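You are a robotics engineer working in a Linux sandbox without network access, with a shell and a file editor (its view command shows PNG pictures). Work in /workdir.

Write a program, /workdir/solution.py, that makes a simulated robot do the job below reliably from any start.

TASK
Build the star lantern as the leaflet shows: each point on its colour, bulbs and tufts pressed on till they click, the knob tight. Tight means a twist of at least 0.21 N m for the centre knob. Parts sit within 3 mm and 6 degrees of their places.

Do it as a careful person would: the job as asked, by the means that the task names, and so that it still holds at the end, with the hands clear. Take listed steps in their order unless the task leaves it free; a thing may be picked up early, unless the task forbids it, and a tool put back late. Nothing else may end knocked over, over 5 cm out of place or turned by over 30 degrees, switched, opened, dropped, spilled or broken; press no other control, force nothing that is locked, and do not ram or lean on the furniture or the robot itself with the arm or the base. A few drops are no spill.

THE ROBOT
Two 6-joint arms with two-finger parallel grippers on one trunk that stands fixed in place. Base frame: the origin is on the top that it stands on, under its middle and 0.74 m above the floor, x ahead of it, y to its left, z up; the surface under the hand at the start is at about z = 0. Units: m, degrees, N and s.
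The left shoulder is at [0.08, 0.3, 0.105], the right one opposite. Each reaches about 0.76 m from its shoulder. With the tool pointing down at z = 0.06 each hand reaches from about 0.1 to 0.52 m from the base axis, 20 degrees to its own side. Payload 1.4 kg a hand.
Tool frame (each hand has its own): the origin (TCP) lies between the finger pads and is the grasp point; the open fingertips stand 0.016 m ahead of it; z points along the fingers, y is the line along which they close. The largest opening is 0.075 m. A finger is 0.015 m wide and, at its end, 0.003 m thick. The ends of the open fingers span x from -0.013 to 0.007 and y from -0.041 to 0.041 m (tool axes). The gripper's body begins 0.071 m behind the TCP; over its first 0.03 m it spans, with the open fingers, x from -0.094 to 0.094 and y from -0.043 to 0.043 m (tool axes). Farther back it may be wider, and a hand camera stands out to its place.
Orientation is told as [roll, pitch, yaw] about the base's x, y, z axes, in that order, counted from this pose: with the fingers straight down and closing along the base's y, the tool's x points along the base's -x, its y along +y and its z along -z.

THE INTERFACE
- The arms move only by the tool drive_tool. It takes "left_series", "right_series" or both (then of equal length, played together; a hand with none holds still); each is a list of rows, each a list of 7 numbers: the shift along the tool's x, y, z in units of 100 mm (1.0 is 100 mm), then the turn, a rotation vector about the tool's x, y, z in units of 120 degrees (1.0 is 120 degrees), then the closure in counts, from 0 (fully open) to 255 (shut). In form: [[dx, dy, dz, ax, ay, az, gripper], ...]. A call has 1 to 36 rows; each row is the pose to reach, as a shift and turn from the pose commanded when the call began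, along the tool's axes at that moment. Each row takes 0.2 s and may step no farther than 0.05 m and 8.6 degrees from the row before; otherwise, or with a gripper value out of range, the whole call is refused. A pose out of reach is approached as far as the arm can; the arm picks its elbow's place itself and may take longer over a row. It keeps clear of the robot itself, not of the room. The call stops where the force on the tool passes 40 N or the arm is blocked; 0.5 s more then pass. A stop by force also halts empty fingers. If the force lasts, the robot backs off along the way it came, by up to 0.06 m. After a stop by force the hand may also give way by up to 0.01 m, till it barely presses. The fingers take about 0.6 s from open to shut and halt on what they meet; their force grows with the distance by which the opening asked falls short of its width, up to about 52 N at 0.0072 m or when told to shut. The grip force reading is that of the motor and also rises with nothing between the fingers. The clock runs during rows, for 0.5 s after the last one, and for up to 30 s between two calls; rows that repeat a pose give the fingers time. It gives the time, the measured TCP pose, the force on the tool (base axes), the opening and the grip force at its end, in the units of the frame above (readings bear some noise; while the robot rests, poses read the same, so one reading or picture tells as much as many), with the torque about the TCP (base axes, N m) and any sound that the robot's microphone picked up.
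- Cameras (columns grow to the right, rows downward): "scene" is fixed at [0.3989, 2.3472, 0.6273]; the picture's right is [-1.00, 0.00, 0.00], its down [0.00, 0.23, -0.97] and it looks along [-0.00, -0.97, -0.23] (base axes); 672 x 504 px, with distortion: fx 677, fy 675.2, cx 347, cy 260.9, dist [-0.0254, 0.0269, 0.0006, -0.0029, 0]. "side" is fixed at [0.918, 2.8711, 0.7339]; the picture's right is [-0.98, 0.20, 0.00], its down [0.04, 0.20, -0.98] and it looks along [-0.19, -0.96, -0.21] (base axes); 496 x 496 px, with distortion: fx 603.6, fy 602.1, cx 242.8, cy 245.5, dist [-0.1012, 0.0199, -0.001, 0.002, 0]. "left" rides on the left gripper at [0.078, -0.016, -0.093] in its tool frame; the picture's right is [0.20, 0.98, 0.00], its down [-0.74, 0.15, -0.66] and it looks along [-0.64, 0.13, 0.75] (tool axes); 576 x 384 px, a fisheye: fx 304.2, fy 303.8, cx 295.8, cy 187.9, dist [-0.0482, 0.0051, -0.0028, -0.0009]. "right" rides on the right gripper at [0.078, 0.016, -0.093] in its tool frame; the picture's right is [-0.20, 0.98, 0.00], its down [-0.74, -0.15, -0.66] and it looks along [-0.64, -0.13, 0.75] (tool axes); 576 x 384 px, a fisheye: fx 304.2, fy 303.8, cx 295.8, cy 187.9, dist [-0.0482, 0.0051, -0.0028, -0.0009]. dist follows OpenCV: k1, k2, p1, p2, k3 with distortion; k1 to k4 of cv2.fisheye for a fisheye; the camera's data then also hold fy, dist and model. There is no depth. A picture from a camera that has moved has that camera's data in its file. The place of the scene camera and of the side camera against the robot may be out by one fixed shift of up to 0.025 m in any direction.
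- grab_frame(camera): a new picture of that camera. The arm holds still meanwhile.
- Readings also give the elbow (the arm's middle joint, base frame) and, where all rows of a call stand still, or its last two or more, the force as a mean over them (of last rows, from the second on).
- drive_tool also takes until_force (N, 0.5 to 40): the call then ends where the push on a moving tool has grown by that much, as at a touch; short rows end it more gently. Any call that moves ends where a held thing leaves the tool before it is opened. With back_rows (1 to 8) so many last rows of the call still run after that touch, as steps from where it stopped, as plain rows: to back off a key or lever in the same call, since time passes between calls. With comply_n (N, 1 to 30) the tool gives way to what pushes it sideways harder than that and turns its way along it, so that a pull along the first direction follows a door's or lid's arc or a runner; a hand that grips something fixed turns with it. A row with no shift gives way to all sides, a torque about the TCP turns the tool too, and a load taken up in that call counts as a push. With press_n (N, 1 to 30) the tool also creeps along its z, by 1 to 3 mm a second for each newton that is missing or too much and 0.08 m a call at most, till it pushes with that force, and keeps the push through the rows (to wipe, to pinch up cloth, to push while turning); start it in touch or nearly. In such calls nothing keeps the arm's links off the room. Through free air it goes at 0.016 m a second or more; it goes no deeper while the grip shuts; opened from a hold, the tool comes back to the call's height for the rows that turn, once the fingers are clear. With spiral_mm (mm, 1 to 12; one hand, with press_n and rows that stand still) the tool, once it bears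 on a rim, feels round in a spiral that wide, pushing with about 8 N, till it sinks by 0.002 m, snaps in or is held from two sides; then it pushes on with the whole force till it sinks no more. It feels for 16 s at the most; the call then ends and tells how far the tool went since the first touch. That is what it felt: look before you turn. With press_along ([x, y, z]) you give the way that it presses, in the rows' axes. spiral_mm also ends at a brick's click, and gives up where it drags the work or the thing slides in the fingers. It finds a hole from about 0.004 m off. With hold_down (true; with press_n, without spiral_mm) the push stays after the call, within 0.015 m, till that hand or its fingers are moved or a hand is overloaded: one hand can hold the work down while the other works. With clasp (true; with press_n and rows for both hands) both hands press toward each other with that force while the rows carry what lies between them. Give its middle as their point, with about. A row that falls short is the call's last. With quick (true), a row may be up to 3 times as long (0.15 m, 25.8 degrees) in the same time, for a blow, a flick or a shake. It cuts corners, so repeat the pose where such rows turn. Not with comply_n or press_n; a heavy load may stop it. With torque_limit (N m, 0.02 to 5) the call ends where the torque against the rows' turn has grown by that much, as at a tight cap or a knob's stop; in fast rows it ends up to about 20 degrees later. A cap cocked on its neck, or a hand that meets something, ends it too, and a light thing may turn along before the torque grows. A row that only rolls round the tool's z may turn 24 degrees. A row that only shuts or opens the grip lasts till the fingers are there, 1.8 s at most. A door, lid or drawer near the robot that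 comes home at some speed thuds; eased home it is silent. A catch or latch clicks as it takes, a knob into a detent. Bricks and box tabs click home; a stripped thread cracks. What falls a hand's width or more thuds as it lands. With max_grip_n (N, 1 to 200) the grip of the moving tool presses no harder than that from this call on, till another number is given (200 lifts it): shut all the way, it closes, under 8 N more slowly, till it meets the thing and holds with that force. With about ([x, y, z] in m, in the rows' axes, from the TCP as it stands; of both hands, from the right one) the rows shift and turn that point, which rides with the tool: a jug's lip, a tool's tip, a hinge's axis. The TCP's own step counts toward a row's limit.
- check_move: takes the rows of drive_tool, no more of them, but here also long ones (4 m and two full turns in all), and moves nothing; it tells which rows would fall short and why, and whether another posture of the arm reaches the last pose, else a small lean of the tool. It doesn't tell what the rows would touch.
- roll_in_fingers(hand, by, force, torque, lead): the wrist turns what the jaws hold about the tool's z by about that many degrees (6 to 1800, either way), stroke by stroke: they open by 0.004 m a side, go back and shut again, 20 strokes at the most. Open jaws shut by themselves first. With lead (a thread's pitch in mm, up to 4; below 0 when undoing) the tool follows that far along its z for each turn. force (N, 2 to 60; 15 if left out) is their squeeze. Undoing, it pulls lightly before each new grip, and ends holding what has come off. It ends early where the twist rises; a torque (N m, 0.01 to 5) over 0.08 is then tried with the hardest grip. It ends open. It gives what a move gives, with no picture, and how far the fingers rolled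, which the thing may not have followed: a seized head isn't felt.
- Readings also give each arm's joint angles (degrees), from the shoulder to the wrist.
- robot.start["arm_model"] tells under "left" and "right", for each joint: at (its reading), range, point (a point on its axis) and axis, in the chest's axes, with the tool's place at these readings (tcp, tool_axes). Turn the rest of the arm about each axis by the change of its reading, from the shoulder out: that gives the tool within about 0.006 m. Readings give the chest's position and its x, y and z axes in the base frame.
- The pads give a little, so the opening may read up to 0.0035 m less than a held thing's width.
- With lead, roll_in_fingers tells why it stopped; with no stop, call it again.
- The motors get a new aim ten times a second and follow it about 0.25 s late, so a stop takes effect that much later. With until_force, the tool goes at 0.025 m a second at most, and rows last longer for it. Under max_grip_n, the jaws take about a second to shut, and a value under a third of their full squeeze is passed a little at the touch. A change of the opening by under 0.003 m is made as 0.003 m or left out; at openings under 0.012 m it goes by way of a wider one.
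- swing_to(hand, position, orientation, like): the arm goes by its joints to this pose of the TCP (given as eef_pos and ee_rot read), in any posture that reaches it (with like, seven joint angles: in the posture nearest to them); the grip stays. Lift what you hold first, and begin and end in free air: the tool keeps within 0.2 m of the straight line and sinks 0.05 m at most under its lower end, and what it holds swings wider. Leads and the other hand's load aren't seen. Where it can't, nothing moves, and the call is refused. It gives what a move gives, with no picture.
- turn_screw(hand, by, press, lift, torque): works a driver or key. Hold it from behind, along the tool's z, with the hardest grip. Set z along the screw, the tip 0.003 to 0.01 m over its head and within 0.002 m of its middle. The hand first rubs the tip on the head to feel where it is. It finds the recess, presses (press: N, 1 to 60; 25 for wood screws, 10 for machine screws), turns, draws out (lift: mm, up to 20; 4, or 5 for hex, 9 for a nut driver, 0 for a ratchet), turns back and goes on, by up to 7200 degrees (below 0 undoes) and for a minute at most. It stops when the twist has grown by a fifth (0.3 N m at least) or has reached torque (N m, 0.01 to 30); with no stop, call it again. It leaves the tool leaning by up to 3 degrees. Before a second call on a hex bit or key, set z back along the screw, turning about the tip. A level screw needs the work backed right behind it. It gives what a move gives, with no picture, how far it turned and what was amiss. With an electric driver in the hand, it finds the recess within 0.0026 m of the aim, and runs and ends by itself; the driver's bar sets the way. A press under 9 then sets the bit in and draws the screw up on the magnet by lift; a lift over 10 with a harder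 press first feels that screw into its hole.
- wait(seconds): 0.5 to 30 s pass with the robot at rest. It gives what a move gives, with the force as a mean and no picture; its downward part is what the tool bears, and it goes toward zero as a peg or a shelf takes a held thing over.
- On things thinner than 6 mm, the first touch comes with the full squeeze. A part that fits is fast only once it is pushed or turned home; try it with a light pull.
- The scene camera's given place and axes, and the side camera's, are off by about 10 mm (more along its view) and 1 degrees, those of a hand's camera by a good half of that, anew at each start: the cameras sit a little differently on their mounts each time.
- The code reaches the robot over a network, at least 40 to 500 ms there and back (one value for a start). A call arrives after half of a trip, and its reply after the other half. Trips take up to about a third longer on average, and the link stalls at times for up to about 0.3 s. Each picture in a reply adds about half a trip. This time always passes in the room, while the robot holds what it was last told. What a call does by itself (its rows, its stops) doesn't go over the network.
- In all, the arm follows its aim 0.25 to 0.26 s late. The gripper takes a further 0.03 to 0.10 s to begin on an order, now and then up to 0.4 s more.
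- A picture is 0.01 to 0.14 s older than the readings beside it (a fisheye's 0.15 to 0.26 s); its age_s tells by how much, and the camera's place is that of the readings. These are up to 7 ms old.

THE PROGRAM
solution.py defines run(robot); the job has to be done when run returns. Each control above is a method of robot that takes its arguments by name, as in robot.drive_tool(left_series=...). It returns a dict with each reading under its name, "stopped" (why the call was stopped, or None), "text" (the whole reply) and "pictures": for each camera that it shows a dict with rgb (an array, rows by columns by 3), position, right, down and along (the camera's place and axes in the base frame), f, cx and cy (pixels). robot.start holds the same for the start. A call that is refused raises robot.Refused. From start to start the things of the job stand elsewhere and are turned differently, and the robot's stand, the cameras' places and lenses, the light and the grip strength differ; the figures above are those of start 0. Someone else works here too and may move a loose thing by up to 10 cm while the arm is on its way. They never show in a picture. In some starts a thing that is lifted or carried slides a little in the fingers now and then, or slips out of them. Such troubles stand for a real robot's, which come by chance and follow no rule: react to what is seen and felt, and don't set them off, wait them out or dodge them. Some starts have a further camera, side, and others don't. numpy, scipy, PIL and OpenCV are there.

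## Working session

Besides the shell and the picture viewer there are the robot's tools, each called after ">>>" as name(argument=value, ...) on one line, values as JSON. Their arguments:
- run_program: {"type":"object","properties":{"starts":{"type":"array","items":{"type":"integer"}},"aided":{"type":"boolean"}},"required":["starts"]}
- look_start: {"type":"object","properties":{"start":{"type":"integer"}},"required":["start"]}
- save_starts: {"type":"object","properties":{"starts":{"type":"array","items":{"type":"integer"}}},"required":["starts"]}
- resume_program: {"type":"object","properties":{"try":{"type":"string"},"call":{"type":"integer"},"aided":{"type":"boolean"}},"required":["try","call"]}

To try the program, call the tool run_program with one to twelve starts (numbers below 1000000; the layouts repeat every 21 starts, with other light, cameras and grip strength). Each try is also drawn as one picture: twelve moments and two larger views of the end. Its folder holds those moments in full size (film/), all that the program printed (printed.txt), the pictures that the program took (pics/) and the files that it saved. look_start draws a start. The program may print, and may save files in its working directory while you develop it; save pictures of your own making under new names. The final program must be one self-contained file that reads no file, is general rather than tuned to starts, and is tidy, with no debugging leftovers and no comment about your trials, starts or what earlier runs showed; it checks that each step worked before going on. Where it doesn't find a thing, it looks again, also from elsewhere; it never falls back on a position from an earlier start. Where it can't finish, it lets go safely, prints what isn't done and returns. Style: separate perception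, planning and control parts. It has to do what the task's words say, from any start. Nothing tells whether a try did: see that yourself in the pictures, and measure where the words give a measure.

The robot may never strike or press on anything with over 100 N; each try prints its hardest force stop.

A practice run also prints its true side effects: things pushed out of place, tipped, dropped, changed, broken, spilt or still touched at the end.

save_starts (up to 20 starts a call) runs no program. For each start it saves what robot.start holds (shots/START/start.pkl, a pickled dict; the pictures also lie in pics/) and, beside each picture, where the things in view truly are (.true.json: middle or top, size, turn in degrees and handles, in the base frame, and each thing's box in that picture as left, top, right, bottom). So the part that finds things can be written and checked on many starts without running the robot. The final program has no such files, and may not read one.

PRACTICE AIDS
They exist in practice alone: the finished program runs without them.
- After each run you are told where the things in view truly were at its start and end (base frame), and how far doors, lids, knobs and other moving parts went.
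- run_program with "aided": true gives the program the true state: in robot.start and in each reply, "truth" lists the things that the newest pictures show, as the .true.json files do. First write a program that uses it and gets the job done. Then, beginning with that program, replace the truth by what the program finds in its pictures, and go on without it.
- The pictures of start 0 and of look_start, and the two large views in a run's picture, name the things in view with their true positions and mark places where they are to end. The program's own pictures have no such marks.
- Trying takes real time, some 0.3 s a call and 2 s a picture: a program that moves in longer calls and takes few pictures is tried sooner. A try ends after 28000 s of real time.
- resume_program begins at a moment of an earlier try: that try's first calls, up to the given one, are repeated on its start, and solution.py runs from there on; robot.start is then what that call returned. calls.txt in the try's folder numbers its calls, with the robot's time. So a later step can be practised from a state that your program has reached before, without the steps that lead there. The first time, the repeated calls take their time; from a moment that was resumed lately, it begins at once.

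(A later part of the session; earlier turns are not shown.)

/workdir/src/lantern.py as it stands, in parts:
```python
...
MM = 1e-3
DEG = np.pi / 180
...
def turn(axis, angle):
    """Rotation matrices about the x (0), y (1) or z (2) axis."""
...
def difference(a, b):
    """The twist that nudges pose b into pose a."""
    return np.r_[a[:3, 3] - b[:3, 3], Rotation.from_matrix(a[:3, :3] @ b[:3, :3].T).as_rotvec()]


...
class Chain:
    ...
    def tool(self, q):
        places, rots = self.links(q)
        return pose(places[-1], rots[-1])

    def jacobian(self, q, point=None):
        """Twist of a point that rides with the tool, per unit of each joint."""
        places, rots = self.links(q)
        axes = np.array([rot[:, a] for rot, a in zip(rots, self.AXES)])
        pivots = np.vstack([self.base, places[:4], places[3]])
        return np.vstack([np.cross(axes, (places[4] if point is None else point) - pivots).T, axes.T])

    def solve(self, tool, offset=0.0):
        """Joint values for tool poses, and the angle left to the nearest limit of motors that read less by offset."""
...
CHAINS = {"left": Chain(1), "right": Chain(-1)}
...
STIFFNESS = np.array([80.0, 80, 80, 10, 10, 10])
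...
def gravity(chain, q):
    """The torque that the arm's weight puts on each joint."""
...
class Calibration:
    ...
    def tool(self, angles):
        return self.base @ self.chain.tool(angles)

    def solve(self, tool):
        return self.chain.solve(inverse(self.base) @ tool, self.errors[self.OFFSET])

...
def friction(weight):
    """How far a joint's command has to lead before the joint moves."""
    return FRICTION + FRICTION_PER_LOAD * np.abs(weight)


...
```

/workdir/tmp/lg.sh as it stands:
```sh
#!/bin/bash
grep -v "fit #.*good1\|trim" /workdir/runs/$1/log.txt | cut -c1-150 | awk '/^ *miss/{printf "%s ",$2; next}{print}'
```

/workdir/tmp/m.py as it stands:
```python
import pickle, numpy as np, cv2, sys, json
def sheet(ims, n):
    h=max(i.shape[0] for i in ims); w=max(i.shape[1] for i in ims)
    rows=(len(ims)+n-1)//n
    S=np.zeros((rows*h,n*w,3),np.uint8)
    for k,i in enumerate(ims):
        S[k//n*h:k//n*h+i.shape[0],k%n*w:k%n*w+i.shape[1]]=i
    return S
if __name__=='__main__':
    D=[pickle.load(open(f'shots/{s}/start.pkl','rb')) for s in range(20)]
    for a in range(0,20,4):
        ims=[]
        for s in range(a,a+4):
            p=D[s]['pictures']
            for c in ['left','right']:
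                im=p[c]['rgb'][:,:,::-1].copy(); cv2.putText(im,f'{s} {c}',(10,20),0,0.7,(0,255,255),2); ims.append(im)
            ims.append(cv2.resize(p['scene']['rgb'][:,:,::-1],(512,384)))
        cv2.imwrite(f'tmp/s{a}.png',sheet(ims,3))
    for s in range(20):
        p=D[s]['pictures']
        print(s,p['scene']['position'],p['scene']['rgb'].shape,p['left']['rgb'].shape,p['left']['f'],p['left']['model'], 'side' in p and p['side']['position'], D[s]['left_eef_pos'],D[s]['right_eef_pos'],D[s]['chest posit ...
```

```bash
cd /workdir && cat > tmp/t2.py <<'E'
import sys; sys.path[:0]=['/workdir/src','/workdir/tmp']
from devkit import *
def load(r):
    f=open(f'/workdir/runs/{r}/moves.pkl','rb'); out=[]
    try:
        while 1: out.append(pickle.load(f))
    except EOFError: return out
M=load(sys.argv[1]); a,b=map(int,sys.argv[2:4])
for c,h,held,free,before,at,now,sense,cmd,mot,drag in M:
    if a<=c<=b:
        ch=CHAINS[h]
        print(c,h[0],int(free),'cmd',(cmd/DEG).round(1),'c-m',((cmd-mot)/DEG).round(1),'mm',(difference(ch.tool(cmd),ch.tool(mot))[:3]*1000).round(1),sense)
E
python tmp/t2.py 030_start1 660 708; grep -n "SHORT\|==" runs/030_start1/log.txt | cut -c1-120 | head -40
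```

```text
660 r 1 cmd [ 35.3  37.   64.5  61.6 -13.1 -32. ] c-m [-0.1  0.  -0.1  0.2 -0.   0. ] mm [ 0.  -0.5  0.3] [0 0 0 1 0 0]
661 r 1 cmd [ 35.3  37.   64.6  60.  -13.1 -32. ] c-m [ 0.  -0.   0.3 -1.4  0.1  0. ] mm [ 4.   2.6 -0.5] [ 0  0  0 -1  0  0]
663 r 0 cmd [ 35.3  38.9  64.3  61.5 -13.1 -32. ] c-m [-0.1  1.  -0.2  0.3 -0.1  0. ] mm [-0.4 -1.  -6.9] [0 1 0 0 0 0]
664 r 0 cmd [ 35.3  39.4  64.5  59.7 -13.  -32. ] c-m [-0.   1.3 -0.1 -1.3  0.1  0. ] mm [ 4.4  2.7 -8.9] [ 0  1  0 -1  0  0]
668 r 1 cmd [ 35.3  41.1  50.2  73.3 -13.1 -32. ] c-m [-0.1  0.8  0.1  0.  -0.  -0. ] mm [ 0.3 -0.7 -6.8] [ 0  1 -1  1  0  0]
670 r 1 cmd [ 90.6 -28.9 135.2  59.5   8.6  47.4] c-m [ 0.8 -1.1  1.3 -0.7  0.8  1.2] mm [-0.9 -1.4 -2.8] [ 1 -1  1 -1  1  1]
672 r 1 cmd [ 90.7 -26.  143.4  49.6   7.7  47.4] c-m [ 0.7  0.4  1.  -0.7  0.   1. ] mm [-2.5 -2.2 -5.5] [ 1  1  1 -1  0  1]
674 r 1 cmd [ 90.7 -25.  145.7  46.4   7.7  46.3] c-m [ 0.6 -0.1  1.4 -1.1 -0.  -0.1] mm [-1.7 -3.4 -6. ] [ 1  1  1 -1  0  0]
676 r 1 cmd [ 90.  -24.9 144.2  46.    7.7  46.4] c-m [ 0.1  0.  -0.  -1.  -0.1  0. ] mm [-0.8  4.3  0.6] [ 0  0  0 -1  0  0]
678 r 0 cmd [ 89.9 -23.  144.2  47.    7.8  46.4] c-m [ 0.1  0.4 -0.1  0.2  0.1  0.1] mm [-0.1 -0.7 -0.8] [0 1 0 0 0 0]
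681 r 1 cmd [ 88.7 -27.4 131.2  62.2   6.4  45. ] c-m [ 0.  -0.8 -1.1  0.6 -0.9 -0.4] mm [-2.5  1.9  7.3] [-1 -1 -1  1 -1 -1]
683 r 1 cmd [27.9 50.7 30.2 83.8 -4.3 -5.4] c-m [ 0.   0.1  0.5  0.4 -0.9 -0.8] mm [-3.7  0.8 -3. ] [-1  1 -1  1 -1 -1]
685 r 1 cmd [29.4 43.  45.5 73.  -4.4 -5.6] c-m [ 0.4 -2.8  1.5 -1.3 -0.9 -0.9] mm [-1.9  4.5 16. ] [ 1 -1  1 -1 -1 -1]
687 r 1 cmd [28.9 45.9 44.  73.1 -1.7 -4.6] c-m [-0.   0.3 -0.1 -0.5  0.7  0. ] mm [ 3.4 -0.9 -1.9] [ 0  0  0 -1  1  0]
688 r 1 cmd [28.8 45.6 44.1 74.5 -1.6 -4.5] c-m [-0.1 -0.1  0.9  0.   0.6 -0.1] mm [-1.5 -3.5 -3.5] [0 0 0 1 1 0]
689 r 1 cmd [28.8 45.7 43.2 75.2 -2.4 -4.5] c-m [-0.  -0.2  1.9 -0.7  0.  -0. ] mm [-2.5 -1.6 -6.9] [0 0 0 1 0 0]
690 r 1 cmd [28.8 45.8 41.3 76.5 -3.6 -4.5] c-m [-0.   0.1  1.2 -0.4 -0.9  0.1] mm [-2.7  1.3 -5.7] [ 0  0  0  1 -1  0]
692 r 1 cmd [28.8 45.8 40.1 77.4 -1.5 -4.6] c-m [ 0.  -0.2  1.8 -1.   0.8 -0. ] mm [ 0.2 -2.4 -6.8] [0 0 0 1 1 0]
693 r 1 cmd [28.8 45.9 38.3 77.3 -1.6 -4.6] c-m [-0.  -0.2  1.4 -1.1  0.7  0. ] mm [ 1.7 -1.4 -4.5] [ 0  0  0 -1  1  0]
694 r 1 cmd [28.8 46.1 36.9 79.6 -2.4 -4.6] c-m [ 0.   0.2  0.8 -0.   0.  -0. ] mm [-1.7 -0.8 -5.7] [0 0 0 1 0 0]
695 r 1 cmd [28.8 45.9 36.  80.2 -2.4 -4.6] c-m [-0.1 -0.3  1.2 -0.3 -0.   0. ] mm [-1.6 -1.3 -3.1] [0 0 0 1 0 0]
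696 r 1 cmd [28.8 46.2 34.9 81.  -2.4 -4.6] c-m [-0.1  0.4  0.7 -0.2 -0.  -0. ] mm [-0.3 -0.7 -6.3] [0 0 0 1 0 0]
697 r 1 cmd [28.8 45.8 34.1 80.  -2.4 -4.6] c-m [-0.  -0.6  2.5 -1.8  0.  -0. ] mm [ 1.   0.4 -5.5] [ 0  0  0 -1  0  0]
698 r 1 cmd [28.8 46.4 31.6 83.  -3.6 -4.6] c-m [-0.1 -0.2  1.6 -0.6 -1.1  0. ] mm [-2.4  1.4 -5.1] [ 0  0  0  1 -1  0]
699 r 1 cmd [28.9 46.6 30.  84.1 -3.6 -4.6] c-m [-0.1 -0.7  2.5  1.1 -1.  -0. ] mm [-10.4  -3.   -6.9] [ 0  0  0  1 -1  0]
700 r 1 cmd [28.8 47.3 27.4 85.5 -2.4 -4.6] c-m [ 0.  -1.   3.   3.5  0.1  0. ] mm [-18.8 -10.5  -9.7] [0 0 0 1 0 0]
701 r 1 cmd [28.8 48.3 24.4 87.  -3.6 -4.6] c-m [-0.1 -1.3 -0.5  4.3 -0.9 -0.1] mm [-16.9  -7.1   9.4] [ 0  0  0  1 -1  0]
702 r 1 cmd [28.8 49.6 24.9 87.  -1.6 -4.5] c-m [-0.1  0.6  0.3  4.7  0.6  0. ] mm [-16.  -11.5  -9.5] [0 0 0 1 1 0]
703 r 1 cmd [28.8 49.1 24.6 87.2 -3.6 -4.5] c-m [-0.1 -1.9  3.7  4.4 -0.8  0.1] mm [-25.  -11.6  -5.5] [ 0  0  0  1 -1  0]
704 r 1 cmd [28.8 51.  20.9 87.5 -1.7 -4.6] c-m [-0.   0.5  0.7  6.4  0.8  0. ] mm [-22.4 -15.2 -13.8] [0 0 0 1 1 0]
705 r 1 cmd [28.8 50.6 20.2 87.5 -1.7 -4.6] c-m [-0.  -2.1  4.5  4.1  0.7 -0. ] mm [-22.3 -14.8  -7.6] [0 0 0 1 1 0]
707 r 1 cmd [28.8 52.8 15.5 87.5 -1.6 -4.6] c-m [-0.1 -2.   1.7  2.2  0.5 -0.1] mm [-11.3  -8.4   6.9] [0 0 0 1 1 0]
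708 r 1 cmd [28.8 55.  13.7 87.5 -3.5 -4.5] c-m [-0.   0.9 -2.4  3.2 -0.9  0. ] mm [-8.2 -2.   0.6] [ 0  0  0  1 -1  0]
42:  == bulb right cost 1.60 pitch 15 [0.31 0.09]  @86
89:  == bulb right cost 1.70 pitch 20 [0.15 0.16]  @121
126:  == bulb right cost 1.70 pitch 20 [0.23 0.13]  @154
236:  == bulb right cost 2.10 pitch 30 [0.19 0.14]  @240
285:  == bulb right cost 2.30 pitch 30 [0.27 0.11]  @281
328:  == yellow point right cost 0.40 pitch 15 [ 0.27 -0.13]  @313
385:  == slide right [ 0.5  -0.06] [-40. -20.   0.] @380
403:  == draw right [ 0.76 -0.05] [-75. -60.   0.] @398
416:  == red point right cost 9.00 pitch 55 [ 0.68 -0.1 ] [ 0.26 -0.13] @410
434:  == red point right cost 0.30 pitch 15 [ 0.26 -0.13]  @430
477:  == white point right cost 3.70 pitch 30 [ 0.17 -0.21]  @458
611:  == blue point left cost 10.40 pitch 65 [0.71 0.07] [ 0.22 -0.13] @545
632:  == blue point left cost 2.20 pitch 35 [ 0.21 -0.13]  @567
688:  == green point right cost 8.90 pitch 60 [ 0.74 -0.18] [ 0.26 -0.08] @609
721:  == green point right cost 0.90 pitch 20 [ 0.26 -0.08]  @635
794:  == rosette right cost 1.40 pitch 15 [ 0.06 -0.13]  @669
916:  SHORT [-0.45 -4.05  4.64  2.45 -0.76  0.9 ] 
973:  == knob right cost 1.80 pitch 20 [0.08 0.15]  @787
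1028:  == tighten right [ 40. 105. 150.] @824
1030:  == tighten right [ 40. 105. 150.] @826
1032:  == tighten right [ 40. 105. 150.] @828
1034:  == tighten right [ 40. 105. 150.] @830
1036:  == tighten right [ 40. 105. 150.] @832
1038:  == tighten right [ 40. 105. 150.] @834
1040:  == tighten right [ 40. 105. 150.] @836
1042:  == tighten right [ 40. 105. 150.] @838
1044:  == tighten right [ 40. 105. 150.] @840
1046:  == tighten right [ 40. 105. 150.] @842
1048:  == tighten right [ 40. 105. 150.] @844
1050:  == tighten right [ 40. 105. 150.] @846
1052:  == tighten right [ 40. 105. 150.] @848
1054:  == tighten right [ 40. 105. 150.] @850
1056:  == tighten right [ 40. 105. 150.] @852
1058:  == tighten right [ 40. 105. 150.] @854
1060:  == tighten right [ 40. 105. 150.] @856
1062:  == tighten right [ 40. 105. 150.] @858
1064:  == tighten right [ 40. 105. 150.] @860
1066:  == tighten right [ 40. 105. 150.] @862
```

```bash
cd /workdir && cat > tmp/t3.py <<'E'
import sys; sys.path[:0]=['/workdir/src','/workdir/tmp']
from devkit import *
def load(r):
    f=open(f'/workdir/runs/{r}/moves.pkl','rb'); out=[]
    try:
        while 1: out.append(pickle.load(f))
    except EOFError: return out
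M=load(sys.argv[1])
for c,h,held,free,before,at,now,sense,cmd,mot,drag in M:
    ch=CHAINS[h]
    if free and h==sys.argv[2] and np.all(np.abs(at-before)[1:4]>2.5*DEG) and np.all(sense[1:4]) and c>int(sys.argv[3]):
        w=gravity(ch,mot); e=(cmd-mot)-sense*friction(w)
        d=ch.jacobian(mot)[:,1:4]@e[1:4]; r=turn(2,-mot[0])@d[:3]
        print(c,'q',(mot[1:4]/DEG).round(),'s',sense[1:4],'e',(e[1:4]/DEG).round(1),'r,z mm',(r[[0,2]]*1000).round(1),held)
E
python tmp/t3.py 030_start1 right 60 | tail -75
```

```text
100 q [33. 66. 64.] s [-1  1 -1] e [-0.5 -0.2 -0. ] r,z mm [1. 5.] ['bulb']
171 q [44. 49. 65.] s [ 1 -1  1] e [ 0.1 -0.6  0.1] r,z mm [1.4 1.9] ['bulb']
211 q [49. 36. 74.] s [ 1 -1  1] e [-0.8  1.  -0.7] r,z mm [-0.2  2.6] ['bulb']
212 q [44. 47. 66.] s [-1  1 -1] e [-0.8  0.6 -0.5] r,z mm [0.3 4.5] ['bulb']
241 q [22. 84. 41.] s [-1  1 -1] e [-0.4 -0.2  0. ] r,z mm [0.9 4.2] []
250 q [23. 85. 40.] s [-1 -1  1] e [-0.5 -0.   0. ] r,z mm [-0.1  3.8] ['bulb']
252 q [50. 41. 58.] s [ 1 -1  1] e [-0.4  0.3 -0.4] r,z mm [0.9 2.4] ['bulb']
282 q [22. 85. 40.] s [-1  1 -1] e [-0.3 -0.6  0.4] r,z mm [0.7 5.2] []
291 q [23. 85. 41.] s [-1 -1  1] e [-0.7  0.4 -0.5] r,z mm [0.2 3.8] ['bulb']
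293 q [57. 27. 65.] s [ 1 -1  1] e [-1.2  2.  -1.4] r,z mm [0.5 2.1] ['bulb']
295 q [12. 97. 74.] s [-1  1  1] e [-0.5  0.1 -0.3] r,z mm [0.  2.2] ['bulb']
297 q [56. 30. 63.] s [ 1 -1 -1] e [-0.6 -0.4  0.2] r,z mm [0.5 7.6] ['bulb']
298 q [52. 47. 50.] s [-1  1 -1] e [-0.7 -0.   0. ] r,z mm [0.6 7.3] ['bulb']
312 q [59. 26. 65.] s [ 1 -1  1] e [-1.4  2.  -1.3] r,z mm [0.3 3.8] []
325 q [40. 43. 82.] s [ 1 -1  1] e [-0.8  0.6 -0.4] r,z mm [-0.7  3.2] ['point']
327 q [36. 56. 73.] s [-1  1 -1] e [-0.6 -0.5  0.2] r,z mm [0.5 7. ] ['point']
342 q [ 3. 94. 77.] s [-1  1  1] e [-0.5  0.3 -0.4] r,z mm [0.  1.3] []
344 q [  6. 103.  57.] s [ 1  1 -1] e [-0.2  0.2 -0.3] r,z mm [0.2 0.7] []
348 q [-12. 118.  79.] s [-1  1  1] e [-0.2  0.  -0.2] r,z mm [0.3 0.3] []
352 q [  4. 101.  71.] s [ 1 -1 -1] e [-0.4  0.6 -0.1] r,z mm [-2.3 -0.4] []
354 q [44. 51. 50.] s [ 1 -1 -1] e [-0.8  1.1 -0.2] r,z mm [-2.7  1.4] []
358 q [61. 36. 27.] s [ 1 -1 -1] e [-0.4  0.9 -0.5] r,z mm [-0.7 -0. ] []
360 q [37. 64. 43.] s [-1  1  1] e [-0.7  0.7 -0.8] r,z mm [-0.3  3.5] []
362 q [-17. 119.  78.] s [-1  1  1] e [-0.1  0.2 -0.6] r,z mm [ 1.4 -1.2] []
366 q [-20. 127.  59.] s [-1  1 -1] e [-0.6  0.3 -0.4] r,z mm [-0.1  0.7] []
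368 q [-14. 120.  78.] s [ 1 -1  1] e [-0.2  0.2 -0. ] r,z mm [-0.8 -0.3] []
374 q [39. 62. 60.] s [ 1 -1 -1] e [-0.5  0.9 -0.4] r,z mm [-1.5 -0. ] []
382 q [47. 35. 74.] s [ 1 -1  1] e [-1.2  2.2 -1. ] r,z mm [-2.1  0.4] []
384 q [42. 53. 61.] s [-1  1 -1] e [-1.2  0.9 -0.6] r,z mm [-0.4  5.9] []
397 q [15. 94. 45.] s [-1  1 -1] e [-0.7  0.3 -0.3] r,z mm [-0.3  3.5] []
399 q [64. 35. 17.] s [ 1 -1 -1] e [-0.6  1.  -0.6] r,z mm [-0.7  2. ] []
409 q [38. 85. -6.] s [-1 -1  1] e [-0.6  0.2 -0.3] r,z mm [0.1 6.3] []
411 q [53. 42. 29.] s [ 1 -1  1] e [-0.6  1.2 -0.8] r,z mm [-0.7  0.8] []
422 q [ -7. 116.  70.] s [-1  1  1] e [-0.4 -0.  -0.1] r,z mm [0.5 1.7] ['point']
424 q [ -3. 127.  55.] s [ 1  1 -1] e [-0.5  0.4 -0.5] r,z mm [0.2 0.5] ['point']
429 q [ -5. 119.  66.] s [-1 -1  1] e [-0.6  0.5 -0.6] r,z mm [0.  0.4] []
442 q [44. 40. 80.] s [ 1 -1 -1] e [-1.4  1.2  0.9] r,z mm [-7.9  5.2] ['point']
444 q [42. 46. 78.] s [-1  1 -1] e [-1.4  1.2 -1.2] r,z mm [1.  5.7] ['point']
448 q [39. 61. 66.] s [-1  1 -1] e [-1.1  0.4 -0.4] r,z mm [0.5 6.5] ['point']
472 q [52. 29. 75.] s [ 1 -1  1] e [-2.3  2.4 -1.7] r,z mm [0.1 9.5] ['point']
474 q [48. 36. 70.] s [-1  1 -1] e [-1.   1.  -0.9] r,z mm [0.6 5. ] ['point']
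482 q [43. 53. 53.] s [ 1  1 -1] e [1.1 1.  3.8] r,z mm [-17.6 -22.4] ['point']
483 q [49. 36. 70.] s [ 1 -1  1] e [-0.6  0.7 -0.8] r,z mm [1.1 2.8] ['point']
488 q [41. 54. 53.] s [-1  1 -1] e [1.4 1.3 2.4] r,z mm [-13.  -24.1] ['point']
489 q [46. 40. 68.] s [ 1 -1  1] e [-0.  -0.4 -0.1] r,z mm [1.6 2.7] ['point']
495 q [40. 56. 51.] s [-1  1 -1] e [1.6 1.2 3. ] r,z mm [-14.9 -26.6] ['point']
496 q [48. 39. 68.] s [ 1 -1  1] e [-1.   1.2 -1. ] r,z mm [0.4 3.6] ['point']
506 q [38. 64. 43.] s [-1  1 -1] e [1.1 1.2 3.6] r,z mm [-17.1 -24.4] ['point']
510 q [41. 52. 59.] s [ 1 -1  1] e [-0.6  0.4 -0.7] r,z mm [1.4 4. ] ['point']
545 q [-36. 106.  67.] s [-1  1  1] e [ 0.3 -0.2 -0.1] r,z mm [1.5 0.4] []
610 q [64. 27. 27.] s [ 1 -1 -1] e [-3.3  4.6 -1.4] r,z mm [-5.2  8.1] []
612 q [53. 40. 75.] s [-1  1  1] e [-1.  1. -1.] r,z mm [-0.1  5. ] []
614 q [62. 27. 27.] s [ 1 -1 -1] e [-1.6  3.4 -1.2] r,z mm [-3.1 -3.8] []
615 q [59. 45. 15.] s [-1  1 -1] e [-1.   0.1 -0. ] r,z mm [ 0.2 10.7] []
625 q [63. 27. 29.] s [ 1 -1  1] e [-1.4  1.7 -1.6] r,z mm [0.8 8.6] ['point']
627 q [-38. 146.  13.] s [-1  1 -1] e [-0.7 -0.1 -0.8] r,z mm [2.2 6.6] ['point']
629 q [-34. 159.  -6.] s [ 1  1 -1] e [-0.6 -0.1 -0.7] r,z mm [2.7 5.8] ['point']
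634 q [-37. 151.   5.] s [-1 -1  1] e [-0.5  0.1 -0. ] r,z mm [-0.6  1.2] []
636 q [ -0. 103.  62.] s [ 1 -1  1] e [-0.4  0.3 -0.2] r,z mm [-0.8  0.6] []
647 q [44. 37. 83.] s [ 1 -1  1] e [-1.7  2.1 -1. ] r,z mm [-2.3  3.8] ['point']
649 q [39. 51. 73.] s [-1  1 -1] e [-1.2  0.5 -0.5] r,z mm [0.1 7.1] ['point']
656 q [37. 65. 61.] s [-1  1 -1] e [-1.1  0.2 -0.2] r,z mm [0.5 7.4] ['point']
670 q [-28. 134.  60.] s [-1  1 -1] e [-0.7  0.1  0.1] r,z mm [-0.7  1.1] []
681 q [-27. 132.  62.] s [-1 -1  1] e [-0.4  0.1 -0.2] r,z mm [0.6 0.9] ['rosette']
683 q [51. 30. 83.] s [ 1 -1  1] e [-1.5  1.5 -0.4] r,z mm [-2.8  5.3] ['rosette']
685 q [46. 44. 74.] s [-1  1 -1] e [-1.2  0.4 -0.5] r,z mm [0.9 8.2] ['rosette']
756 q [45. 45. 74.] s [-1  1 -1] e [-0.5 -0.9  0. ] r,z mm [2.6 7.9] ['rosette']
786 q [53. 30. 83.] s [ 1 -1  1] e [-0.1 -0.9  2.4] r,z mm [-7.6  4.1] []
788 q [32. 72. 57.] s [ 1  1 -1] e [-0.3 -0.6  0.2] r,z mm [1.8 4.9] []
802 q [41. 45. 75.] s [ 1 -1  1] e [ 0.1 -0.6 -0. ] r,z mm [1.8 2.1] ['knob']
804 q [36. 61. 61.] s [-1  1 -1] e [-0.4 -0.6  0.1] r,z mm [1.5 6.6] ['knob']
823 q [41. 45. 75.] s [ 1 -1  1] e [-0.  -0.1 -0.1] r,z mm [0.9 0.8] []
848 q [54. 21. 80.] s [ 1 -1  1] e [ 1.5 -3.4  5.1] r,z mm [-13.3  -2.2] []
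852 q [56. 22. 80.] s [ 1 -1  1] e [ 2.1 -5.   3.6] r,z mm [-3.2  2.4] []
865 q [-36. 105.  68.] s [-1  1 -1] e [ 0.3 -0.2 -0. ] r,z mm [1.1 0. ] []
```

```bash
cd /workdir && cat > tmp/t4.py <<'E'
import sys; sys.path[:0]=['/workdir/src','/workdir/tmp']
from devkit import *
from scipy.optimize import least_squares
def load(r):
    f=open(f'/workdir/runs/{r}/moves.pkl','rb'); out=[]
    try:
        while 1: out.append(pickle.load(f))
    except EOFError: return out
def data(run,hand):
    D=[]
    for c,h,held,free,before,at,now,sense,cmd,mot,drag in load(run):
        ch=CHAINS[h]; use=(sense!=0)&(np.abs(now-before)>.3*DEG)
        if free and h==hand and use.any() and mot[2]>24*DEG and mot[3]<84*DEG:
            w=gravity(ch,mot); Ji=np.linalg.inv(ch.jacobian(mot))
            H=np.hstack([np.diag(sense*friction(w)),np.diag(w/STIFFNESS),Ji[:,:3],np.eye(6),Ji[:,:3]@turn(2,mot[0])])
            R=Ji[:,:3]@Ji[:,:3].T*(1*MM)**2+np.eye(6)*(.2*DEG)**2
            D.append((c,H[use],(cmd-mot-sense*friction(w))[use],R[use][:,use],ch.jacobian(mot)[:,use],use))
    return D
for run,hand in [('030_start1','right'),('030_start1','left'),('030_start9','right'),('030_start9','left')]:
    D=data(run,hand); print(run,hand,len(D))
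    for name,pr in [('none',[0,0,0,0,0]),('fric',[.3,0,0,0,0]),('fric+g',[.3,.1,0,0,0]),('fric+g+d',[.3,.1,3*MM,0,0]),('fric+g+c',[.3,.1,0,.3*DEG,0]),('fric+g+rad',[.3,.1,0,0,3*MM]),('fric+d',[.3,0,3*MM,0,0])]:
        x=np.zeros(24); P=np.diag(np.repeat(pr,[6,6,3,6,3])**2.); S=[]; Z=[]
        for c,H,y,R,J,use in D:
            v=y-H@x; C=H@P@H.T+R; m=v@np.linalg.solve(R,v)
            if np.abs(y).max()<2.9*DEG:
                S.append(m/len(y))
                if use[1:4].all(): Z.append((J@v)[2]*1000)
            if v@np.linalg.solve(C,v)<25:
                K=P@H.T@np.linalg.inv(C); x=x+K@v; P=P-K@H@P
        print(f'  {name:11s} chi {np.mean(S):.2f} med {np.median(S):.2f} z rms {np.sqrt(np.mean(np.square(Z))):.1f}',x[:6],x[7:10],x[12:15]*1000 if pr[2] else x[15:21]/DEG if pr[3] else x[21:]*1000 if pr[4] else '')
E
python tmp/t4.py
```

```text
030_start1 right 245
  none        chi 2.07 med 1.12 z rms 4.8 [0. 0. 0. 0. 0. 0.] [0. 0. 0.] 
  fric        chi 2.00 med 1.11 z rms 4.8 [-0.35  0.04 -0.14 -0.13  0.06  0.11] [0. 0. 0.] 
  fric+g      chi 1.40 med 0.59 z rms 3.3 [-0.36  0.1  -0.16 -0.17 -0.03  0.11] [-0.07  0.02 -0.04] 
  fric+g+d    chi 1.38 med 0.49 z rms 3.4 [-0.36  0.09 -0.16 -0.17 -0.03  0.11] [-0.07 -0.01 -0.02] [-0.17  0.04 -0.32]
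  fric+g+c    chi 1.41 med 0.56 z rms 3.4 [-0.37  0.09 -0.17 -0.18 -0.03  0.11] [-0.06 -0.01 -0.02] [ 0.06 -0.08  0.13 -0.12  0.01  0.01]
  fric+g+rad  chi 1.39 med 0.51 z rms 3.4 [-0.35  0.09 -0.16 -0.17 -0.03  0.11] [-0.07 -0.01 -0.02] [-0.04  0.06 -0.38]
  fric+d      chi 1.89 med 1.01 z rms 4.5 [-0.37  0.04 -0.15 -0.13  0.06  0.11] [0. 0. 0.] [-0.69 -0.42  0.29]
030_start1 left 50
  none        chi 1.42 med 0.92 z rms 4.4 [0. 0. 0. 0. 0. 0.] [0. 0. 0.] 
  fric        chi 1.43 med 0.97 z rms 4.5 [-0.36 -0.06 -0.14  0.13 -0.01 -0.11] [0. 0. 0.] 
  fric+g      chi 0.80 med 0.56 z rms 2.3 [-0.36  0.03 -0.08  0.1  -0.15 -0.11] [-0.05 -0.03 -0.03] 
  fric+g+d    chi 0.78 med 0.50 z rms 2.1 [-0.35  0.03 -0.12  0.11 -0.16 -0.11] [-0.08  0.02 -0.03] [ 1.02 -0.35 -0.18]
  fric+g+c    chi 0.81 med 0.55 z rms 2.3 [-0.37  0.03 -0.11  0.09 -0.15 -0.12] [-0.09 -0.05 -0.03] [-0.01  0.27  0.05  0.02 -0.06  0.03]
  fric+g+rad  chi 0.79 med 0.54 z rms 2.1 [-0.37  0.03 -0.12  0.11 -0.15 -0.11] [-0.08  0.02 -0.04] [ 0.98 -0.15 -0.16]
  fric+d      chi 1.48 med 0.97 z rms 4.4 [-0.35 -0.06 -0.13  0.14 -0.01 -0.11] [0. 0. 0.] [ 0.39 -0.21  0.08]
030_start9 right 26
  none        chi 1.69 med 1.41 z rms 4.9 [0. 0. 0. 0. 0. 0.] [0. 0. 0.] 
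  fric        chi 1.74 med 1.15 z rms 5.3 [-0.37 -0.09 -0.12 -0.05  0.18  0.14] [0. 0. 0.] 
  fric+g      chi 1.06 med 0.75 z rms 3.0 [-0.38  0.01 -0.11 -0.1   0.07  0.14] [-0.06 -0.02 -0.02] 
  fric+g+d    chi 1.10 med 0.78 z rms 3.0 [-0.37  0.02 -0.12 -0.09  0.08  0.14] [-0.07  0.03 -0.04] [0.52 0.46 0.53]
  fric+g+c    chi 1.16 med 0.82 z rms 3.1 [-0.39  0.02 -0.12 -0.1   0.07  0.13] [-0.07 -0.05 -0.04] [0.   0.13 0.04 0.13 0.02 0.01]
  fric+g+rad  chi 1.10 med 0.81 z rms 3.0 [-0.38  0.02 -0.12 -0.09  0.07  0.13] [-0.07  0.03 -0.04] [0.63 0.19 0.5 ]
  fric+d      chi 1.81 med 1.31 z rms 4.4 [-0.36 -0.08 -0.09 -0.03  0.19  0.13] [0. 0. 0.] [0.08 0.11 0.53]
030_start9 left 300
  none        chi 1.38 med 0.97 z rms 4.0 [0. 0. 0. 0. 0. 0.] [0. 0. 0.] 
  fric        chi 1.26 med 0.97 z rms 3.8 [-0.16  0.06 -0.25 -0.01  0.03 -0.08] [0. 0. 0.] 
  fric+g      chi 0.84 med 0.54 z rms 2.0 [-0.2   0.12 -0.17 -0.02 -0.04 -0.08] [-0.03 -0.08 -0.01] 
  fric+g+d    chi 0.79 med 0.50 z rms 1.9 [-0.19  0.12 -0.19 -0.03 -0.03 -0.08] [-0.06 -0.03 -0.02] [ 0.7  -0.61 -0.13]
  fric+g+c    chi 0.86 med 0.51 z rms 2.0 [-0.23  0.12 -0.19 -0.03 -0.02 -0.08] [-0.06 -0.08 -0.01] [-0.13  0.2  -0.02 -0.    0.07 -0.04]
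  fric+g+rad  chi 0.79 med 0.48 z rms 1.9 [-0.21  0.12 -0.2  -0.03 -0.04 -0.08] [-0.06 -0.02 -0.02] [ 0.95 -0.3  -0.24]
  fric+d      chi 1.21 med 0.91 z rms 3.5 [-0.17  0.07 -0.2   0.03  0.04 -0.08] [0. 0. 0.] [ 0.19 -0.42  0.45]
```

```bash
cd /workdir && cat > tmp/t5.py <<'E'
import sys; sys.path[:0]=['/workdir/src','/workdir/tmp']
from devkit import *
def load(r):
    f=open(f'/workdir/runs/{r}/moves.pkl','rb'); out=[]
    try:
        while 1: out.append(pickle.load(f))
    except EOFError: return out
for run in ('030_start1','030_start9'):
  for c,h,held,free,before,at,now,sense,cmd,mot,drag in load(run):
    if (cmd[3]>81*DEG or cmd[2]<27*DEG) and not(run=='030_start1' and 699<c<752) and not (run=='030_start1' and c>830): print(run[-1],c,h[0],(cmd[1:4]/DEG).round(1),(mot[1:4]/DEG).round(1),sense[1:4])
E
python tmp/t5.py | head -70; python - <<'E'
import pickle
s=pickle.load(open('/workdir/shots/1/start.pkl','rb'))
print(s['right_joint angles'])
for j in s['arm_model']['right']['joints'] if 'joints' in s['arm_model']['right'] else s['arm_model']['right'].items(): print(j)
E
grep -n "SHORT" runs/030_start9/log.txt
```

```text
1 32 r [ -7.5 109.   81. ] [ -6.4 108.2  80.3] [-1  1  1]
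1 46 l [50.7 38.4 85.1] [49.  40.8 83.1] [ 1 -1  1]
1 54 r [ -3.7 106.   84.3] [ -2.6 104.9  83.8] [-1  1  1]
1 60 l [ 13.3 102.6  83.3] [ 12.3 101.9  82.3] [1 1 1]
1 68 l [ -8.7 119.   86.2] [ -8.1 118.1  85.4] [-1  1  1]
1 70 r [11.1 93.1 83.2] [12.2 92.5 82.6] [-1  1  1]
1 78 r [ -9.7 109.1  83.4] [ -9.  110.2  82.9] [-1 -1  1]
1 312 r [59.6 26.7 64.9] [59.2 25.8 65.3] [ 1 -1  1]
1 325 r [40.8 42.7 82.6] [40.1 43.2 82.2] [ 1 -1  1]
1 356 l [-14.  112.2  85.1] [-13.3 111.3  84.6] [-1  1  1]
1 579 l [53.  24.9 70.3] [51.6 25.9 69.3] [ 1 -1  1]
1 647 r [43.6 38.  82.4] [43.7 37.  82.6] [ 1 -1  1]
1 683 r [50.7 30.2 83.8] [50.6 29.7 83.4] [ 1 -1  1]
1 696 r [46.2 34.9 81. ] [45.8 34.1 81.2] [0 0 1]
1 698 r [46.4 31.6 83. ] [46.6 30.  83.6] [0 0 1]
1 699 r [46.6 30.  84.1] [47.3 27.5 83.1] [0 0 1]
1 752 r [54.6 13.8 86.1] [54.8 17.8 82.1] [-1  0  1]
1 753 r [47.4 31.6 85.9] [51.4 27.  83.4] [-1  1  1]
1 786 r [54.7 27.6 86.5] [53.1 29.7 83.4] [ 1 -1  1]
1 830 r [44.5 36.1 82.8] [42.7 37.5 81.6] [ 1 -1  1]
9 39 r [ -4.7 114.2  86.2] [ -4.  113.1  86. ] [-1  1  1]
9 43 l [  7.8 111.7  82.1] [  9.1 111.   81.6] [-1  1  1]
9 45 l [ -9.8 122.3  82.8] [ -9.1 121.2  83.8] [-1  1  1]
9 300 l [33.3 60.  83.2] [32.3 60.2 83.3] [ 1 -1  1]
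9 309 l [34.  58.8 84.3] [32.4 60.8 83.3] [ 1 -1  1]
9 312 l [27.9 66.  85.1] [26.6 66.1 83.9] [1 1 1]
9 380 l [21.2 66.7 84.2] [22.7 66.8 83.6] [-1  1  1]
9 417 l [44.8 35.3 84.4] [42.1 38.8 82.3] [ 1 -1  1]
9 590 l [44.6 32.4 86.3] [44.  32.4 80.8] [ 1 -1  1]
9 623 l [40.2 43.9 83.6] [38.4 45.6 82.7] [ 1 -1  1]
9 734 l [41.7 46.1 81.2] [39.8 48.  80. ] [ 1 -1  1]
9 735 l [42.  41.5 85.2] [40.4 42.8 83. ] [ 1 -1  1]
9 747 l [45.3 41.9 85.2] [42.9 44.7 82.9] [ 1 -1  1]
9 783 l [37.6 55.3 85.3] [36.  56.4 84.3] [ 1 -1  1]
9 950 l [39.5 49.1 87.5] [37.5 50.9 84.4] [ 1 -1  1]
[11.9, 25.4, 0.0, 74.3, 81.4, 89.2, 11.3]
('at', [11.87, 25.43, 0.0, 74.29, 81.37, 89.2, 11.28])
('range', [[-148.0, 173.0], [-88.0, 118.0], [0.0, 0.0], [2.0, 175.0], [-88.0, 88.0], [2.0, 178.0], [-118.0, 118.0]])
('point', [[0.06, -0.3, -0.0409], [0.0796, -0.2959, 0.0], [0.0796, -0.2959, 0.0], [0.1905, -0.2725, 0.2385], [0.4367, -0.2208, 0.2562], [0.474, -0.213, 0.1815], [0.4346, -0.2208, 0.1469]])
('axis', [[0.0, 0.0, 1.0], [-0.2057, 0.9786, 0.0], [0.0, 0.0, 0.0], [-0.2057, 0.9786, 0.0], [-0.2057, 0.9786, 0.0], [-0.9784, -0.2056, 0.0192], [-0.0217, 0.0098, -0.9997]])
('slides', [False, False, False, False, False, False, False])
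('tcp', [0.3878, -0.2199, 0.0169])
('tool_axes', [[-0.9997, -0.0103, 0.0216], [-0.0101, 0.9999, 0.01], [-0.0217, 0.0098, -0.9997]])
571:  SHORT [-0.21  3.23 -4.77  2.33 -0.65 -1.07] 
639:  SHORT [-0.24  0.61 -0.03  5.47 -0.57  0.4 ] 
1287:  SHORT [-0.15  3.03 -4.33  2.71  0.69  0.58] 
```

```bash
cd /workdir && tmp/lg.sh 030_start9 | awk '/== rosette/{p=1} /== knob/{p=0} p' | cut -c1-200; echo; tmp/lg.sh 030_start1 | awk '/== white/{p=1} /== blue/{p=0} p' | cut -c1-200;  grep -h "dipped rosette" -A1 runs/02[0-9]*/log.txt | cut -c1-100
```

```text
  == rosette left cost 0.80 pitch 10 [ 0.07 -0.13]  @607
2.21 0.37   grip off [-0.02 -0.65  3.08 -0.15 -0.16  0.49] 
  opening 0.0264 35.20 
  held [1.   0.07 2.86 0.3  0.01 0.53] 
  seat rosette [-0.37  1.71 27.16 -0.05  0.19  0.  ]
1.17 0.64 0.22   dipped rosette [-0.6  -0.13 23.35 -0.26  0.4  -0.  ]
  seat rosette [-0.16 -0.17 22.83 -0.25  0.38 -0.  ]
  seat rosette [-1.41  0.61 25.72  0.03  0.49 -0.  ]
1.51 0.31   dipped rosette [ 0.22  0.06 23.48 -0.11  0.43 -0.  ]
  seat rosette [ 0.54  0.13 14.31  0.17  2.02 -0.  ]
  seat rosette [-0.52  0.73 29.37  0.02  0.03  0.  ]
1.15 0.33   dipped rosette [-1.   -0.1  24.09 -0.22  0.43 -0.  ]
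  seat rosette [-0.59 -0.04 23.73 -0.13  0.77  0.  ]
  seat rosette [ 2.91 -0.57 30.42 -0.24 -0.22 -0.  ]
0.93 0.42   dipped rosette [ 1.06 -0.23 18.49  0.    1.17 -0.  ]
  seat rosette [ 2.02 -0.38 14.41  0.06  1.51 -0.  ]
  seat rosette [-2.03  1.14 29.76  0.03  0.05 -0.  ]
2.37 0.0876   dipped rosette [-0.19  1.72 24.04  0.29  0.07 -0.  ]
  seat rosette [ 0.35  1.66 23.48  0.3   0.1  -0.  ]
  seat rosette [ 0.92 -0.37 30.23 -0.    0.07 -0.  ]
1.52 0.11   dipped rosette [-0.12 -1.56 24.04 -0.24  1.12 -0.  ]
  seat rosette [ 0.24 -1.67 23.41 -0.1   2.03 -0.  ]
  seat rosette [-4.08  0.25 29.28  0.12  0.11  0.  ]
1.28 0.11   dipped rosette [-2.95 -0.06 24.19  0.11  0.07  0.  ]
  seat rosette [-2.67 -0.1  23.29  0.18  0.43  0.  ]
  seat rosette [ 2.02 -1.55 31.53 -0.13 -0.21 -0.  ]
2.13 0.44   dipped rosette [ 3.1   0.36 24.07  0.5   0.11 -0.  ]
  seat rosette [ 3.58  0.33 23.87  0.53  0.24 -0.  ]
  !! TROUBLE the rosette does not go on its seat @732
  seat rosette [-0.93 -0.97 28.07 -0.06  0.57 -0.  ]
1.30 0.15   dipped rosette [-0.31  0.03 15.93  0.4   1.5  -0.  ]
  seat rosette [ 0.54 -0.03 -0.43  0.7   3.14 -0.  ]
  seat rosette [ 0.38  0.06 -0.1   0.7   3.16 -0.  ]
  released True 
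checkpoint 748 left 7 cpu 109

  == white point right cost 3.70 pitch 30 [ 0.17 -0.21]  @458
2.23 0.70   grip off [-0.35  0.26  0.72 -1.3   0.85  0.07] 
  opening 0.0145 54.70 
  held [-0.7   0.22  1.03 -1.11 -0.39  0.34] 
  seat point [-0.08  1.91 54.53  0.28  0.3  -0.08]
2.73 0.79   seat point [26.65 -9.71 37.25 -2.65 -6.32  1.15]
  seat point [-0.61  0.96 53.02  0.16  0.38  0.2 ]
1.97 0.33   seat point [21.56 -6.47 41.6  -2.46 -5.64  1.03]
  seat point [-3.03  0.37 53.57 -0.16  0.38 -0.01]
1.63 0.79   seat point [20.87 -8.55 42.05 -2.84 -5.89  0.94]
  seat point [ 0.19 -1.   52.65  0.34  0.4  -0.45]
  slide? True [-0.51 -0.91 -5.07  4.71 -3.18  0.11] 
6.54 0.95   seat point [ 25.63 -11.05  38.55  -3.4   -5.7    1.42]
  seat point [-0.63  1.53 54.14  0.18  0.29 -0.23]
   TRUTH red star point [0.501, -0.154, 0.042] -80.0 tilt 7 [0.006, 0.079]
1.23   seat point [25.34 -8.25 41.9  -3.37 -6.38  1.33]
  seat point [-2.44 -1.73 52.79  0.14  0.42  0.08]
2.97 1.51 0.61   seat point [0.39 0.49 3.84 0.56 0.34 0.39]
2.45    fit #537 frame good0 m0.59 t0.70 n118 [-0.42 -0.12 -0.2   0.01 -0.08  0.02]
0.55   dipped point [-0.36 -0.56  3.94  0.08  0.82  0.09]
  seat point [-0.31 -1.27  0.11  0.15  1.01  0.05]
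  seat point [-0.91 -0.44  0.14  0.17  0.84 -0.8 ]
  released True 
checkpoint 544 left 10 cpu 97
  dipped rosette [ 0.17  0.11 19.43 -0.32  1.06  0.  ]
  seat rosette [ 0.29  0.17 15.33 -0.4   1.61  0.  ]
--
  dipped rosette [-1.48 -0.1  24.2  -0.12  0.84 -0.  ]
  seat rosette [-1.24 -0.15 24.24 -0.19  1.55 -0.  ]
--
  dipped rosette [-1.87  0.06 24.44 -0.05  0.73  0.  ]
  seat rosette [-1.98 -0.06 24.3  -0.12  1.53  0.  ]
--
  dipped rosette [ 0.84 -0.38 19.22 -0.41  1.51 -0.  ]
  seat rosette [ 0.47  0.23  0.82 -0.53  3.78 -0.  ]
--
  dipped rosette [-0.98  0.24 24.24  0.24  0.74  0.  ]
  seat rosette [1.79 0.81 1.25 0.66 4.93 0.  ]
```

```bash
cd /workdir && grep -n "seat rosette \[ 0.54  0.13 14.31" -B8 -A3 runs/030_start9/log.txt | cut -c1-110; sed -n 632,644p runs/030_start9/calls.txt | cut -c1-140
```

```text
737-    trim [-0.22  0.    0.  ] [ 0.    0.04 -0.18 -0.01 -0.    0.  ] 
738-   fit #647 frame good1 m0.91 t0.47 n109 [ 0.13  0.06  0.09 -0.01  0.04 -0.03]
739-   fit #647 yellow point good1 m0.94 t0.81 n93 [-0.14  0.14 -0.12 -0.2  -0.14 -0.07]
740-   fit #647 white point good1 m0.92 t0.93 n151 [ 0.32  0.02 -0.12  0.01 -0.05 -0.15]
741-   fit #647 green point good1 m0.88 t0.95 n122 [ 0.07 -0.13 -0.54  0.03  0.16 -0.23]
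742-   fit #647 rosette good1 m0.85 t0.97 n84 [ 0.11  0.31 -1.85 -0.33 -0.4   0.1 ]
743-  miss 0.31 
744-  dipped rosette [ 0.22  0.06 23.48 -0.11  0.43 -0.  ]
745:  seat rosette [ 0.54  0.13 14.31  0.17  2.02 -0.  ]
746-  seat rosette [-0.52  0.73 29.37  0.02  0.03  0.  ]
747-   fit #652 frame good1 m0.88 t0.47 n112 [-0.06  0.1   0.02 -0.02 -0.   -0.01]
748-   fit #652 yellow point good1 m0.90 t0.85 n96 [-0.11  0.16  0.   -0.04 -0.11 -0.04]
632 1093.3 s drive_tool
633 1094.7 s drive_tool
634 1094.8 s grab_frame
635 1096.5 s drive_tool
636 1097.9 s drive_tool
637 1099.2 s drive_tool
638 1099.3 s grab_frame
639 1101.4 s drive_tool
640 1103.1 s drive_tool
641 1104.4 s drive_tool
642 1106.1 s drive_tool
643 1106.3 s grab_frame
644 1108.0 s drive_tool
```

```bash
cd /workdir && grep -n "slide? True" -A1 runs/030_start*/log.txt runs/028_start*/log.txt | grep -v "^--" | cut -c6-150; grep -h "good0" runs/030_start*/log.txt runs/028_start*/log.txt | awk '{k=$3; if($4=="point")k="point"; c[k]++} END{for(k in c)print k,c[k]}'
```

```text
030_start1/log.txt:161:  slide? True [-0.74 -6.02  5.85 -2.15  0.38  1.55] 
030_start1/log.txt-162-   fit #178 bulb good1 m0.59 t0.59 n39 [-0.74 -6.02  5.85 -2.15  0.38  1.55]
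030_start1/log.txt:546:  slide? True [-0.51 -0.91 -5.07  4.71 -3.18  0.11] 
030_start1/log.txt-547-   fit #497 white point good1 m0.89 t0.87 n202 [-0.51 -0.91 -5.07  4.71 -3.18  0.11]
030_start1/log.txt:991:  slide? True [-1.13 -6.43  0.14  2.37 -0.65 -0.56] 
030_start1/log.txt-992-   fit #803 knob good1 m0.57 t0.78 n61 [-1.13 -6.43  0.14  2.37 -0.65 -0.56]
030_start9/log.txt:461:  slide? True [ 0.37 -1.94 -2.91  2.97  1.1  -0.28] 
030_start9/log.txt-462-   fit #431 white point good1 m0.92 t0.94 n205 [ 0.37 -1.94 -2.91  2.97  1.1  -0.28]
tuft 1
bulb 23
frame 24
knob 12
point 31
```

```bash
cd /workdir && grep -n "knob" runs/030_start1/log.txt | head -24 | cut -c1-130; grep -h "good0" runs/030_start*/log.txt runs/028_start*/log.txt | grep "knob\|tuft" | cut -c1-110; cat tmp/fits.py; ls runs/030_start1/fit_08* runs/030_start9/fit_*knob* runs/028*/fit_*knob*
```

```text
28:   find knob 21 views  True
40:SURVEY leaflet [ 0.2  -0.03] 2, red point MISSING, whit 1, blue 1, gree 1, yell 1, rose 1, knob 2, tuft 1, tuft 1, tuft 1, tuft
973:  == knob right cost 1.80 pitch 20 [0.08 0.15]  @787
974:   fit #789 knob good1 m0.94 t0.94 n70 [-0.28 -0.56  0.08  0.67 -0.26  0.44]
975:   fit #791 knob good1 m0.81 t0.97 n73 [ 0.29 -0.07 -0.09  1.28 -0.32 -0.64]
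976:   fit #793 knob good1 m0.80 t0.94 n71 [ 0.16  0.32 -0.13  2.19 -0.07 -0.58]
980:   fit #796 knob good1 m0.80 t0.90 n71 [ 0.32  0.28 -0.5   2.62  0.08 -0.49]
982:   fit #798 knob good1 m0.85 t0.93 n71 [ 0.25  0.59 -1.34  2.56  0.03 -0.28]
985:   fit #801 knob good1 m0.80 t0.88 n60 [-0.13  0.58 -0.91  2.58  0.22  0.59]
992:   fit #803 knob good1 m0.57 t0.78 n61 [-1.13 -6.43  0.14  2.37 -0.65 -0.56]
993:  seat knob [-0.76  2.55 10.72  0.26  0.17 -0.  ]
998:   fit #805 knob good1 m0.56 t0.87 n59 [ 0.33 -0.64  4.92 -0.84  1.2  -0.52]
1005:   fit #807 knob good1 m0.57 t0.87 n60 [ 0.17 -0.57  3.31 -0.48  0.02  0.17]
1016:   fit #813 knob good1 m0.60 t0.87 n60 [ 0.09 -0.42  3.19 -0.62  0.09  0.19]
1018:  dipped knob [ 0.56  0.12  4.31 -0.63  0.01  0.  ]
1019:  seat knob [-1.23 -0.26  0.47 -0.61  0.81  0.  ]
1021:  seat knob [-1.22 -1.02 -0.02 -0.84  0.81 -0.  ]
1026:   fit #824 knob good1 m0.81 t0.87 n75 [-0.08  0.89 -0.65  1.01  0.21 -0.25]
   fit #784 knob good0 m0.93 t0.51 n75 [ 0.17  0.73 -0.52  2.    0.1  -0.07]
   fit #786 knob good0 m0.83 t0.49 n72 [ 0.07  0.84 -1.09  3.41  0.84  0.57]
   fit #792 knob good0 m0.81 t0.52 n72 [ 0.12  0.51 -0.35  2.66  0.66  0.29]
   fit #823 knob good0 m0.84 t0.45 n73 [-0.14  0.12  0.07  3.68  0.58  0.96]
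   fit #837 knob good0 m0.84 t0.39 n73 [ 0.05  0.81 -1.61  2.8   0.49  0.25]
   fit #851 knob good0 m0.88 t0.46 n73 [-0.17  0.8  -0.93  2.24  0.73  0.15]
   fit #858 knob good0 m0.82 t0.49 n73 [-0.16  1.18 -1.33  2.6   1.12 -0.05]
   fit #872 knob good0 m0.77 t0.43 n73 [ 0.08  0.49 -0.18  2.05  0.43 -0.05]
   fit #886 knob good0 m0.86 t0.37 n73 [-0.03  0.94 -1.5   1.96  0.49 -0.38]
   fit #888 knob good0 m0.88 t0.48 n72 [-0.09  1.16 -1.8   3.22  0.51  0.55]
   fit #922 knob good0 m0.85 t0.38 n73 [-0.18  0.65 -0.82  2.01  0.62 -0.08]
   fit #936 knob good0 m0.85 t0.41 n72 [-0.14  0.57 -0.89  2.42  0.36  0.34]
   fit #1068 tuft good0 m0.50 t0.83 n56 [-0.12 -0.51  1.62 -0.59  0.22  1.58]
import sys,glob,cv2,os; sys.path[:0]=['/workdir/tmp']
from m import sheet
if os.path.exists('/workdir/tmp/a.png'): os.remove('/workdir/tmp/a.png')
fs=sorted(f for p in sys.argv[1:] for f in glob.glob('/workdir/runs/'+p+'.png')); print(len(fs)); fs=fs[::(len(fs)-1)//12+1]
cv2.imwrite('/workdir/tmp/a.png',sheet([cv2.imread(f) for f in fs],min(4,len(fs))))
runs/030_start9/fit_0784_knob.png
runs/030_start9/fit_0786_knob.png
runs/030_start9/fit_0792_knob.png
runs/030_start9/fit_0823_knob.png
runs/030_start9/fit_0837_knob.png
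runs/030_start9/fit_0851_knob.png
runs/030_start9/fit_0858_knob.png
runs/030_start9/fit_0872_knob.png
runs/030_start9/fit_0886_knob.png
runs/030_start9/fit_0888_knob.png
runs/030_start9/fit_0922_knob.png
runs/030_start9/fit_0936_knob.pngls: cannot access 'runs/030_start1/fit_08*': No such file or directory
ls: cannot access 'runs/028*/fit_*knob*': No such file or directory
```

```bash
cd /workdir && cat tmp/z.py; ls runs/030_start1/pics | tail -5; ls runs/030_start1/pics | wc -l; grep -c grab runs/030_start1/calls.txt; awk '/grab/{n++} $1==803||$1==801||$1==805{print $1,n}' runs/030_start1/calls.txt
```

```text
import sys,glob,cv2,numpy as np; sys.path[:0]=['/workdir/tmp']
from m import sheet
run=sys.argv[1]; idx=eval(sys.argv[2]); x0,y0,w=eval(sys.argv[3]); n=int(sys.argv[4]); out=int(sys.argv[5]) if len(sys.argv)>5 else 380
fs=sorted(glob.glob(f'/workdir/runs/{run}/pics/*.png'),key=lambda f:int(f.split('/')[-1].split('_')[0])); ims=[]
for i in idx:
    im=cv2.imread(fs[i]); im=im if w==0 else im[y0:y0+w,x0:x0+w]; im=cv2.resize(im[::-1,::-1],None,fx=out/im.shape[1],fy=out/im.shape[1],interpolation=cv2.INTER_CUBIC)
    im=(255*(im/255)**.75).astype(np.uint8); cv2.putText(im,str(i),(3,14),0,.5,(0,255,255),1); ims.append(im)
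cv2.imwrite('/workdir/tmp/a.png',sheet(ims,n))
862_right.png
868_right.json
868_right.png
880_right.json
880_right.png
502
247
801 242
803 243
805 244
```

```bash
cd /workdir && ls runs/030_start1/pics/8[0-2]*png; python - <<'E'
import cv2,numpy as np,glob
fs=sorted(glob.glob('/workdir/runs/030_start1/pics/8[0-2]*.png'))[:4]
ims=[cv2.resize(cv2.imread(f)[::-1,::-1][0:260,150:410],None,fx=1.6,fy=1.6,interpolation=cv2.INTER_CUBIC) for f in fs]
cv2.imwrite('/workdir/tmp/a.png',np.hstack(ims))
E
```

```text
runs/030_start1/pics/809_right.png
runs/030_start1/pics/811_right.png
runs/030_start1/pics/826_right.png
```

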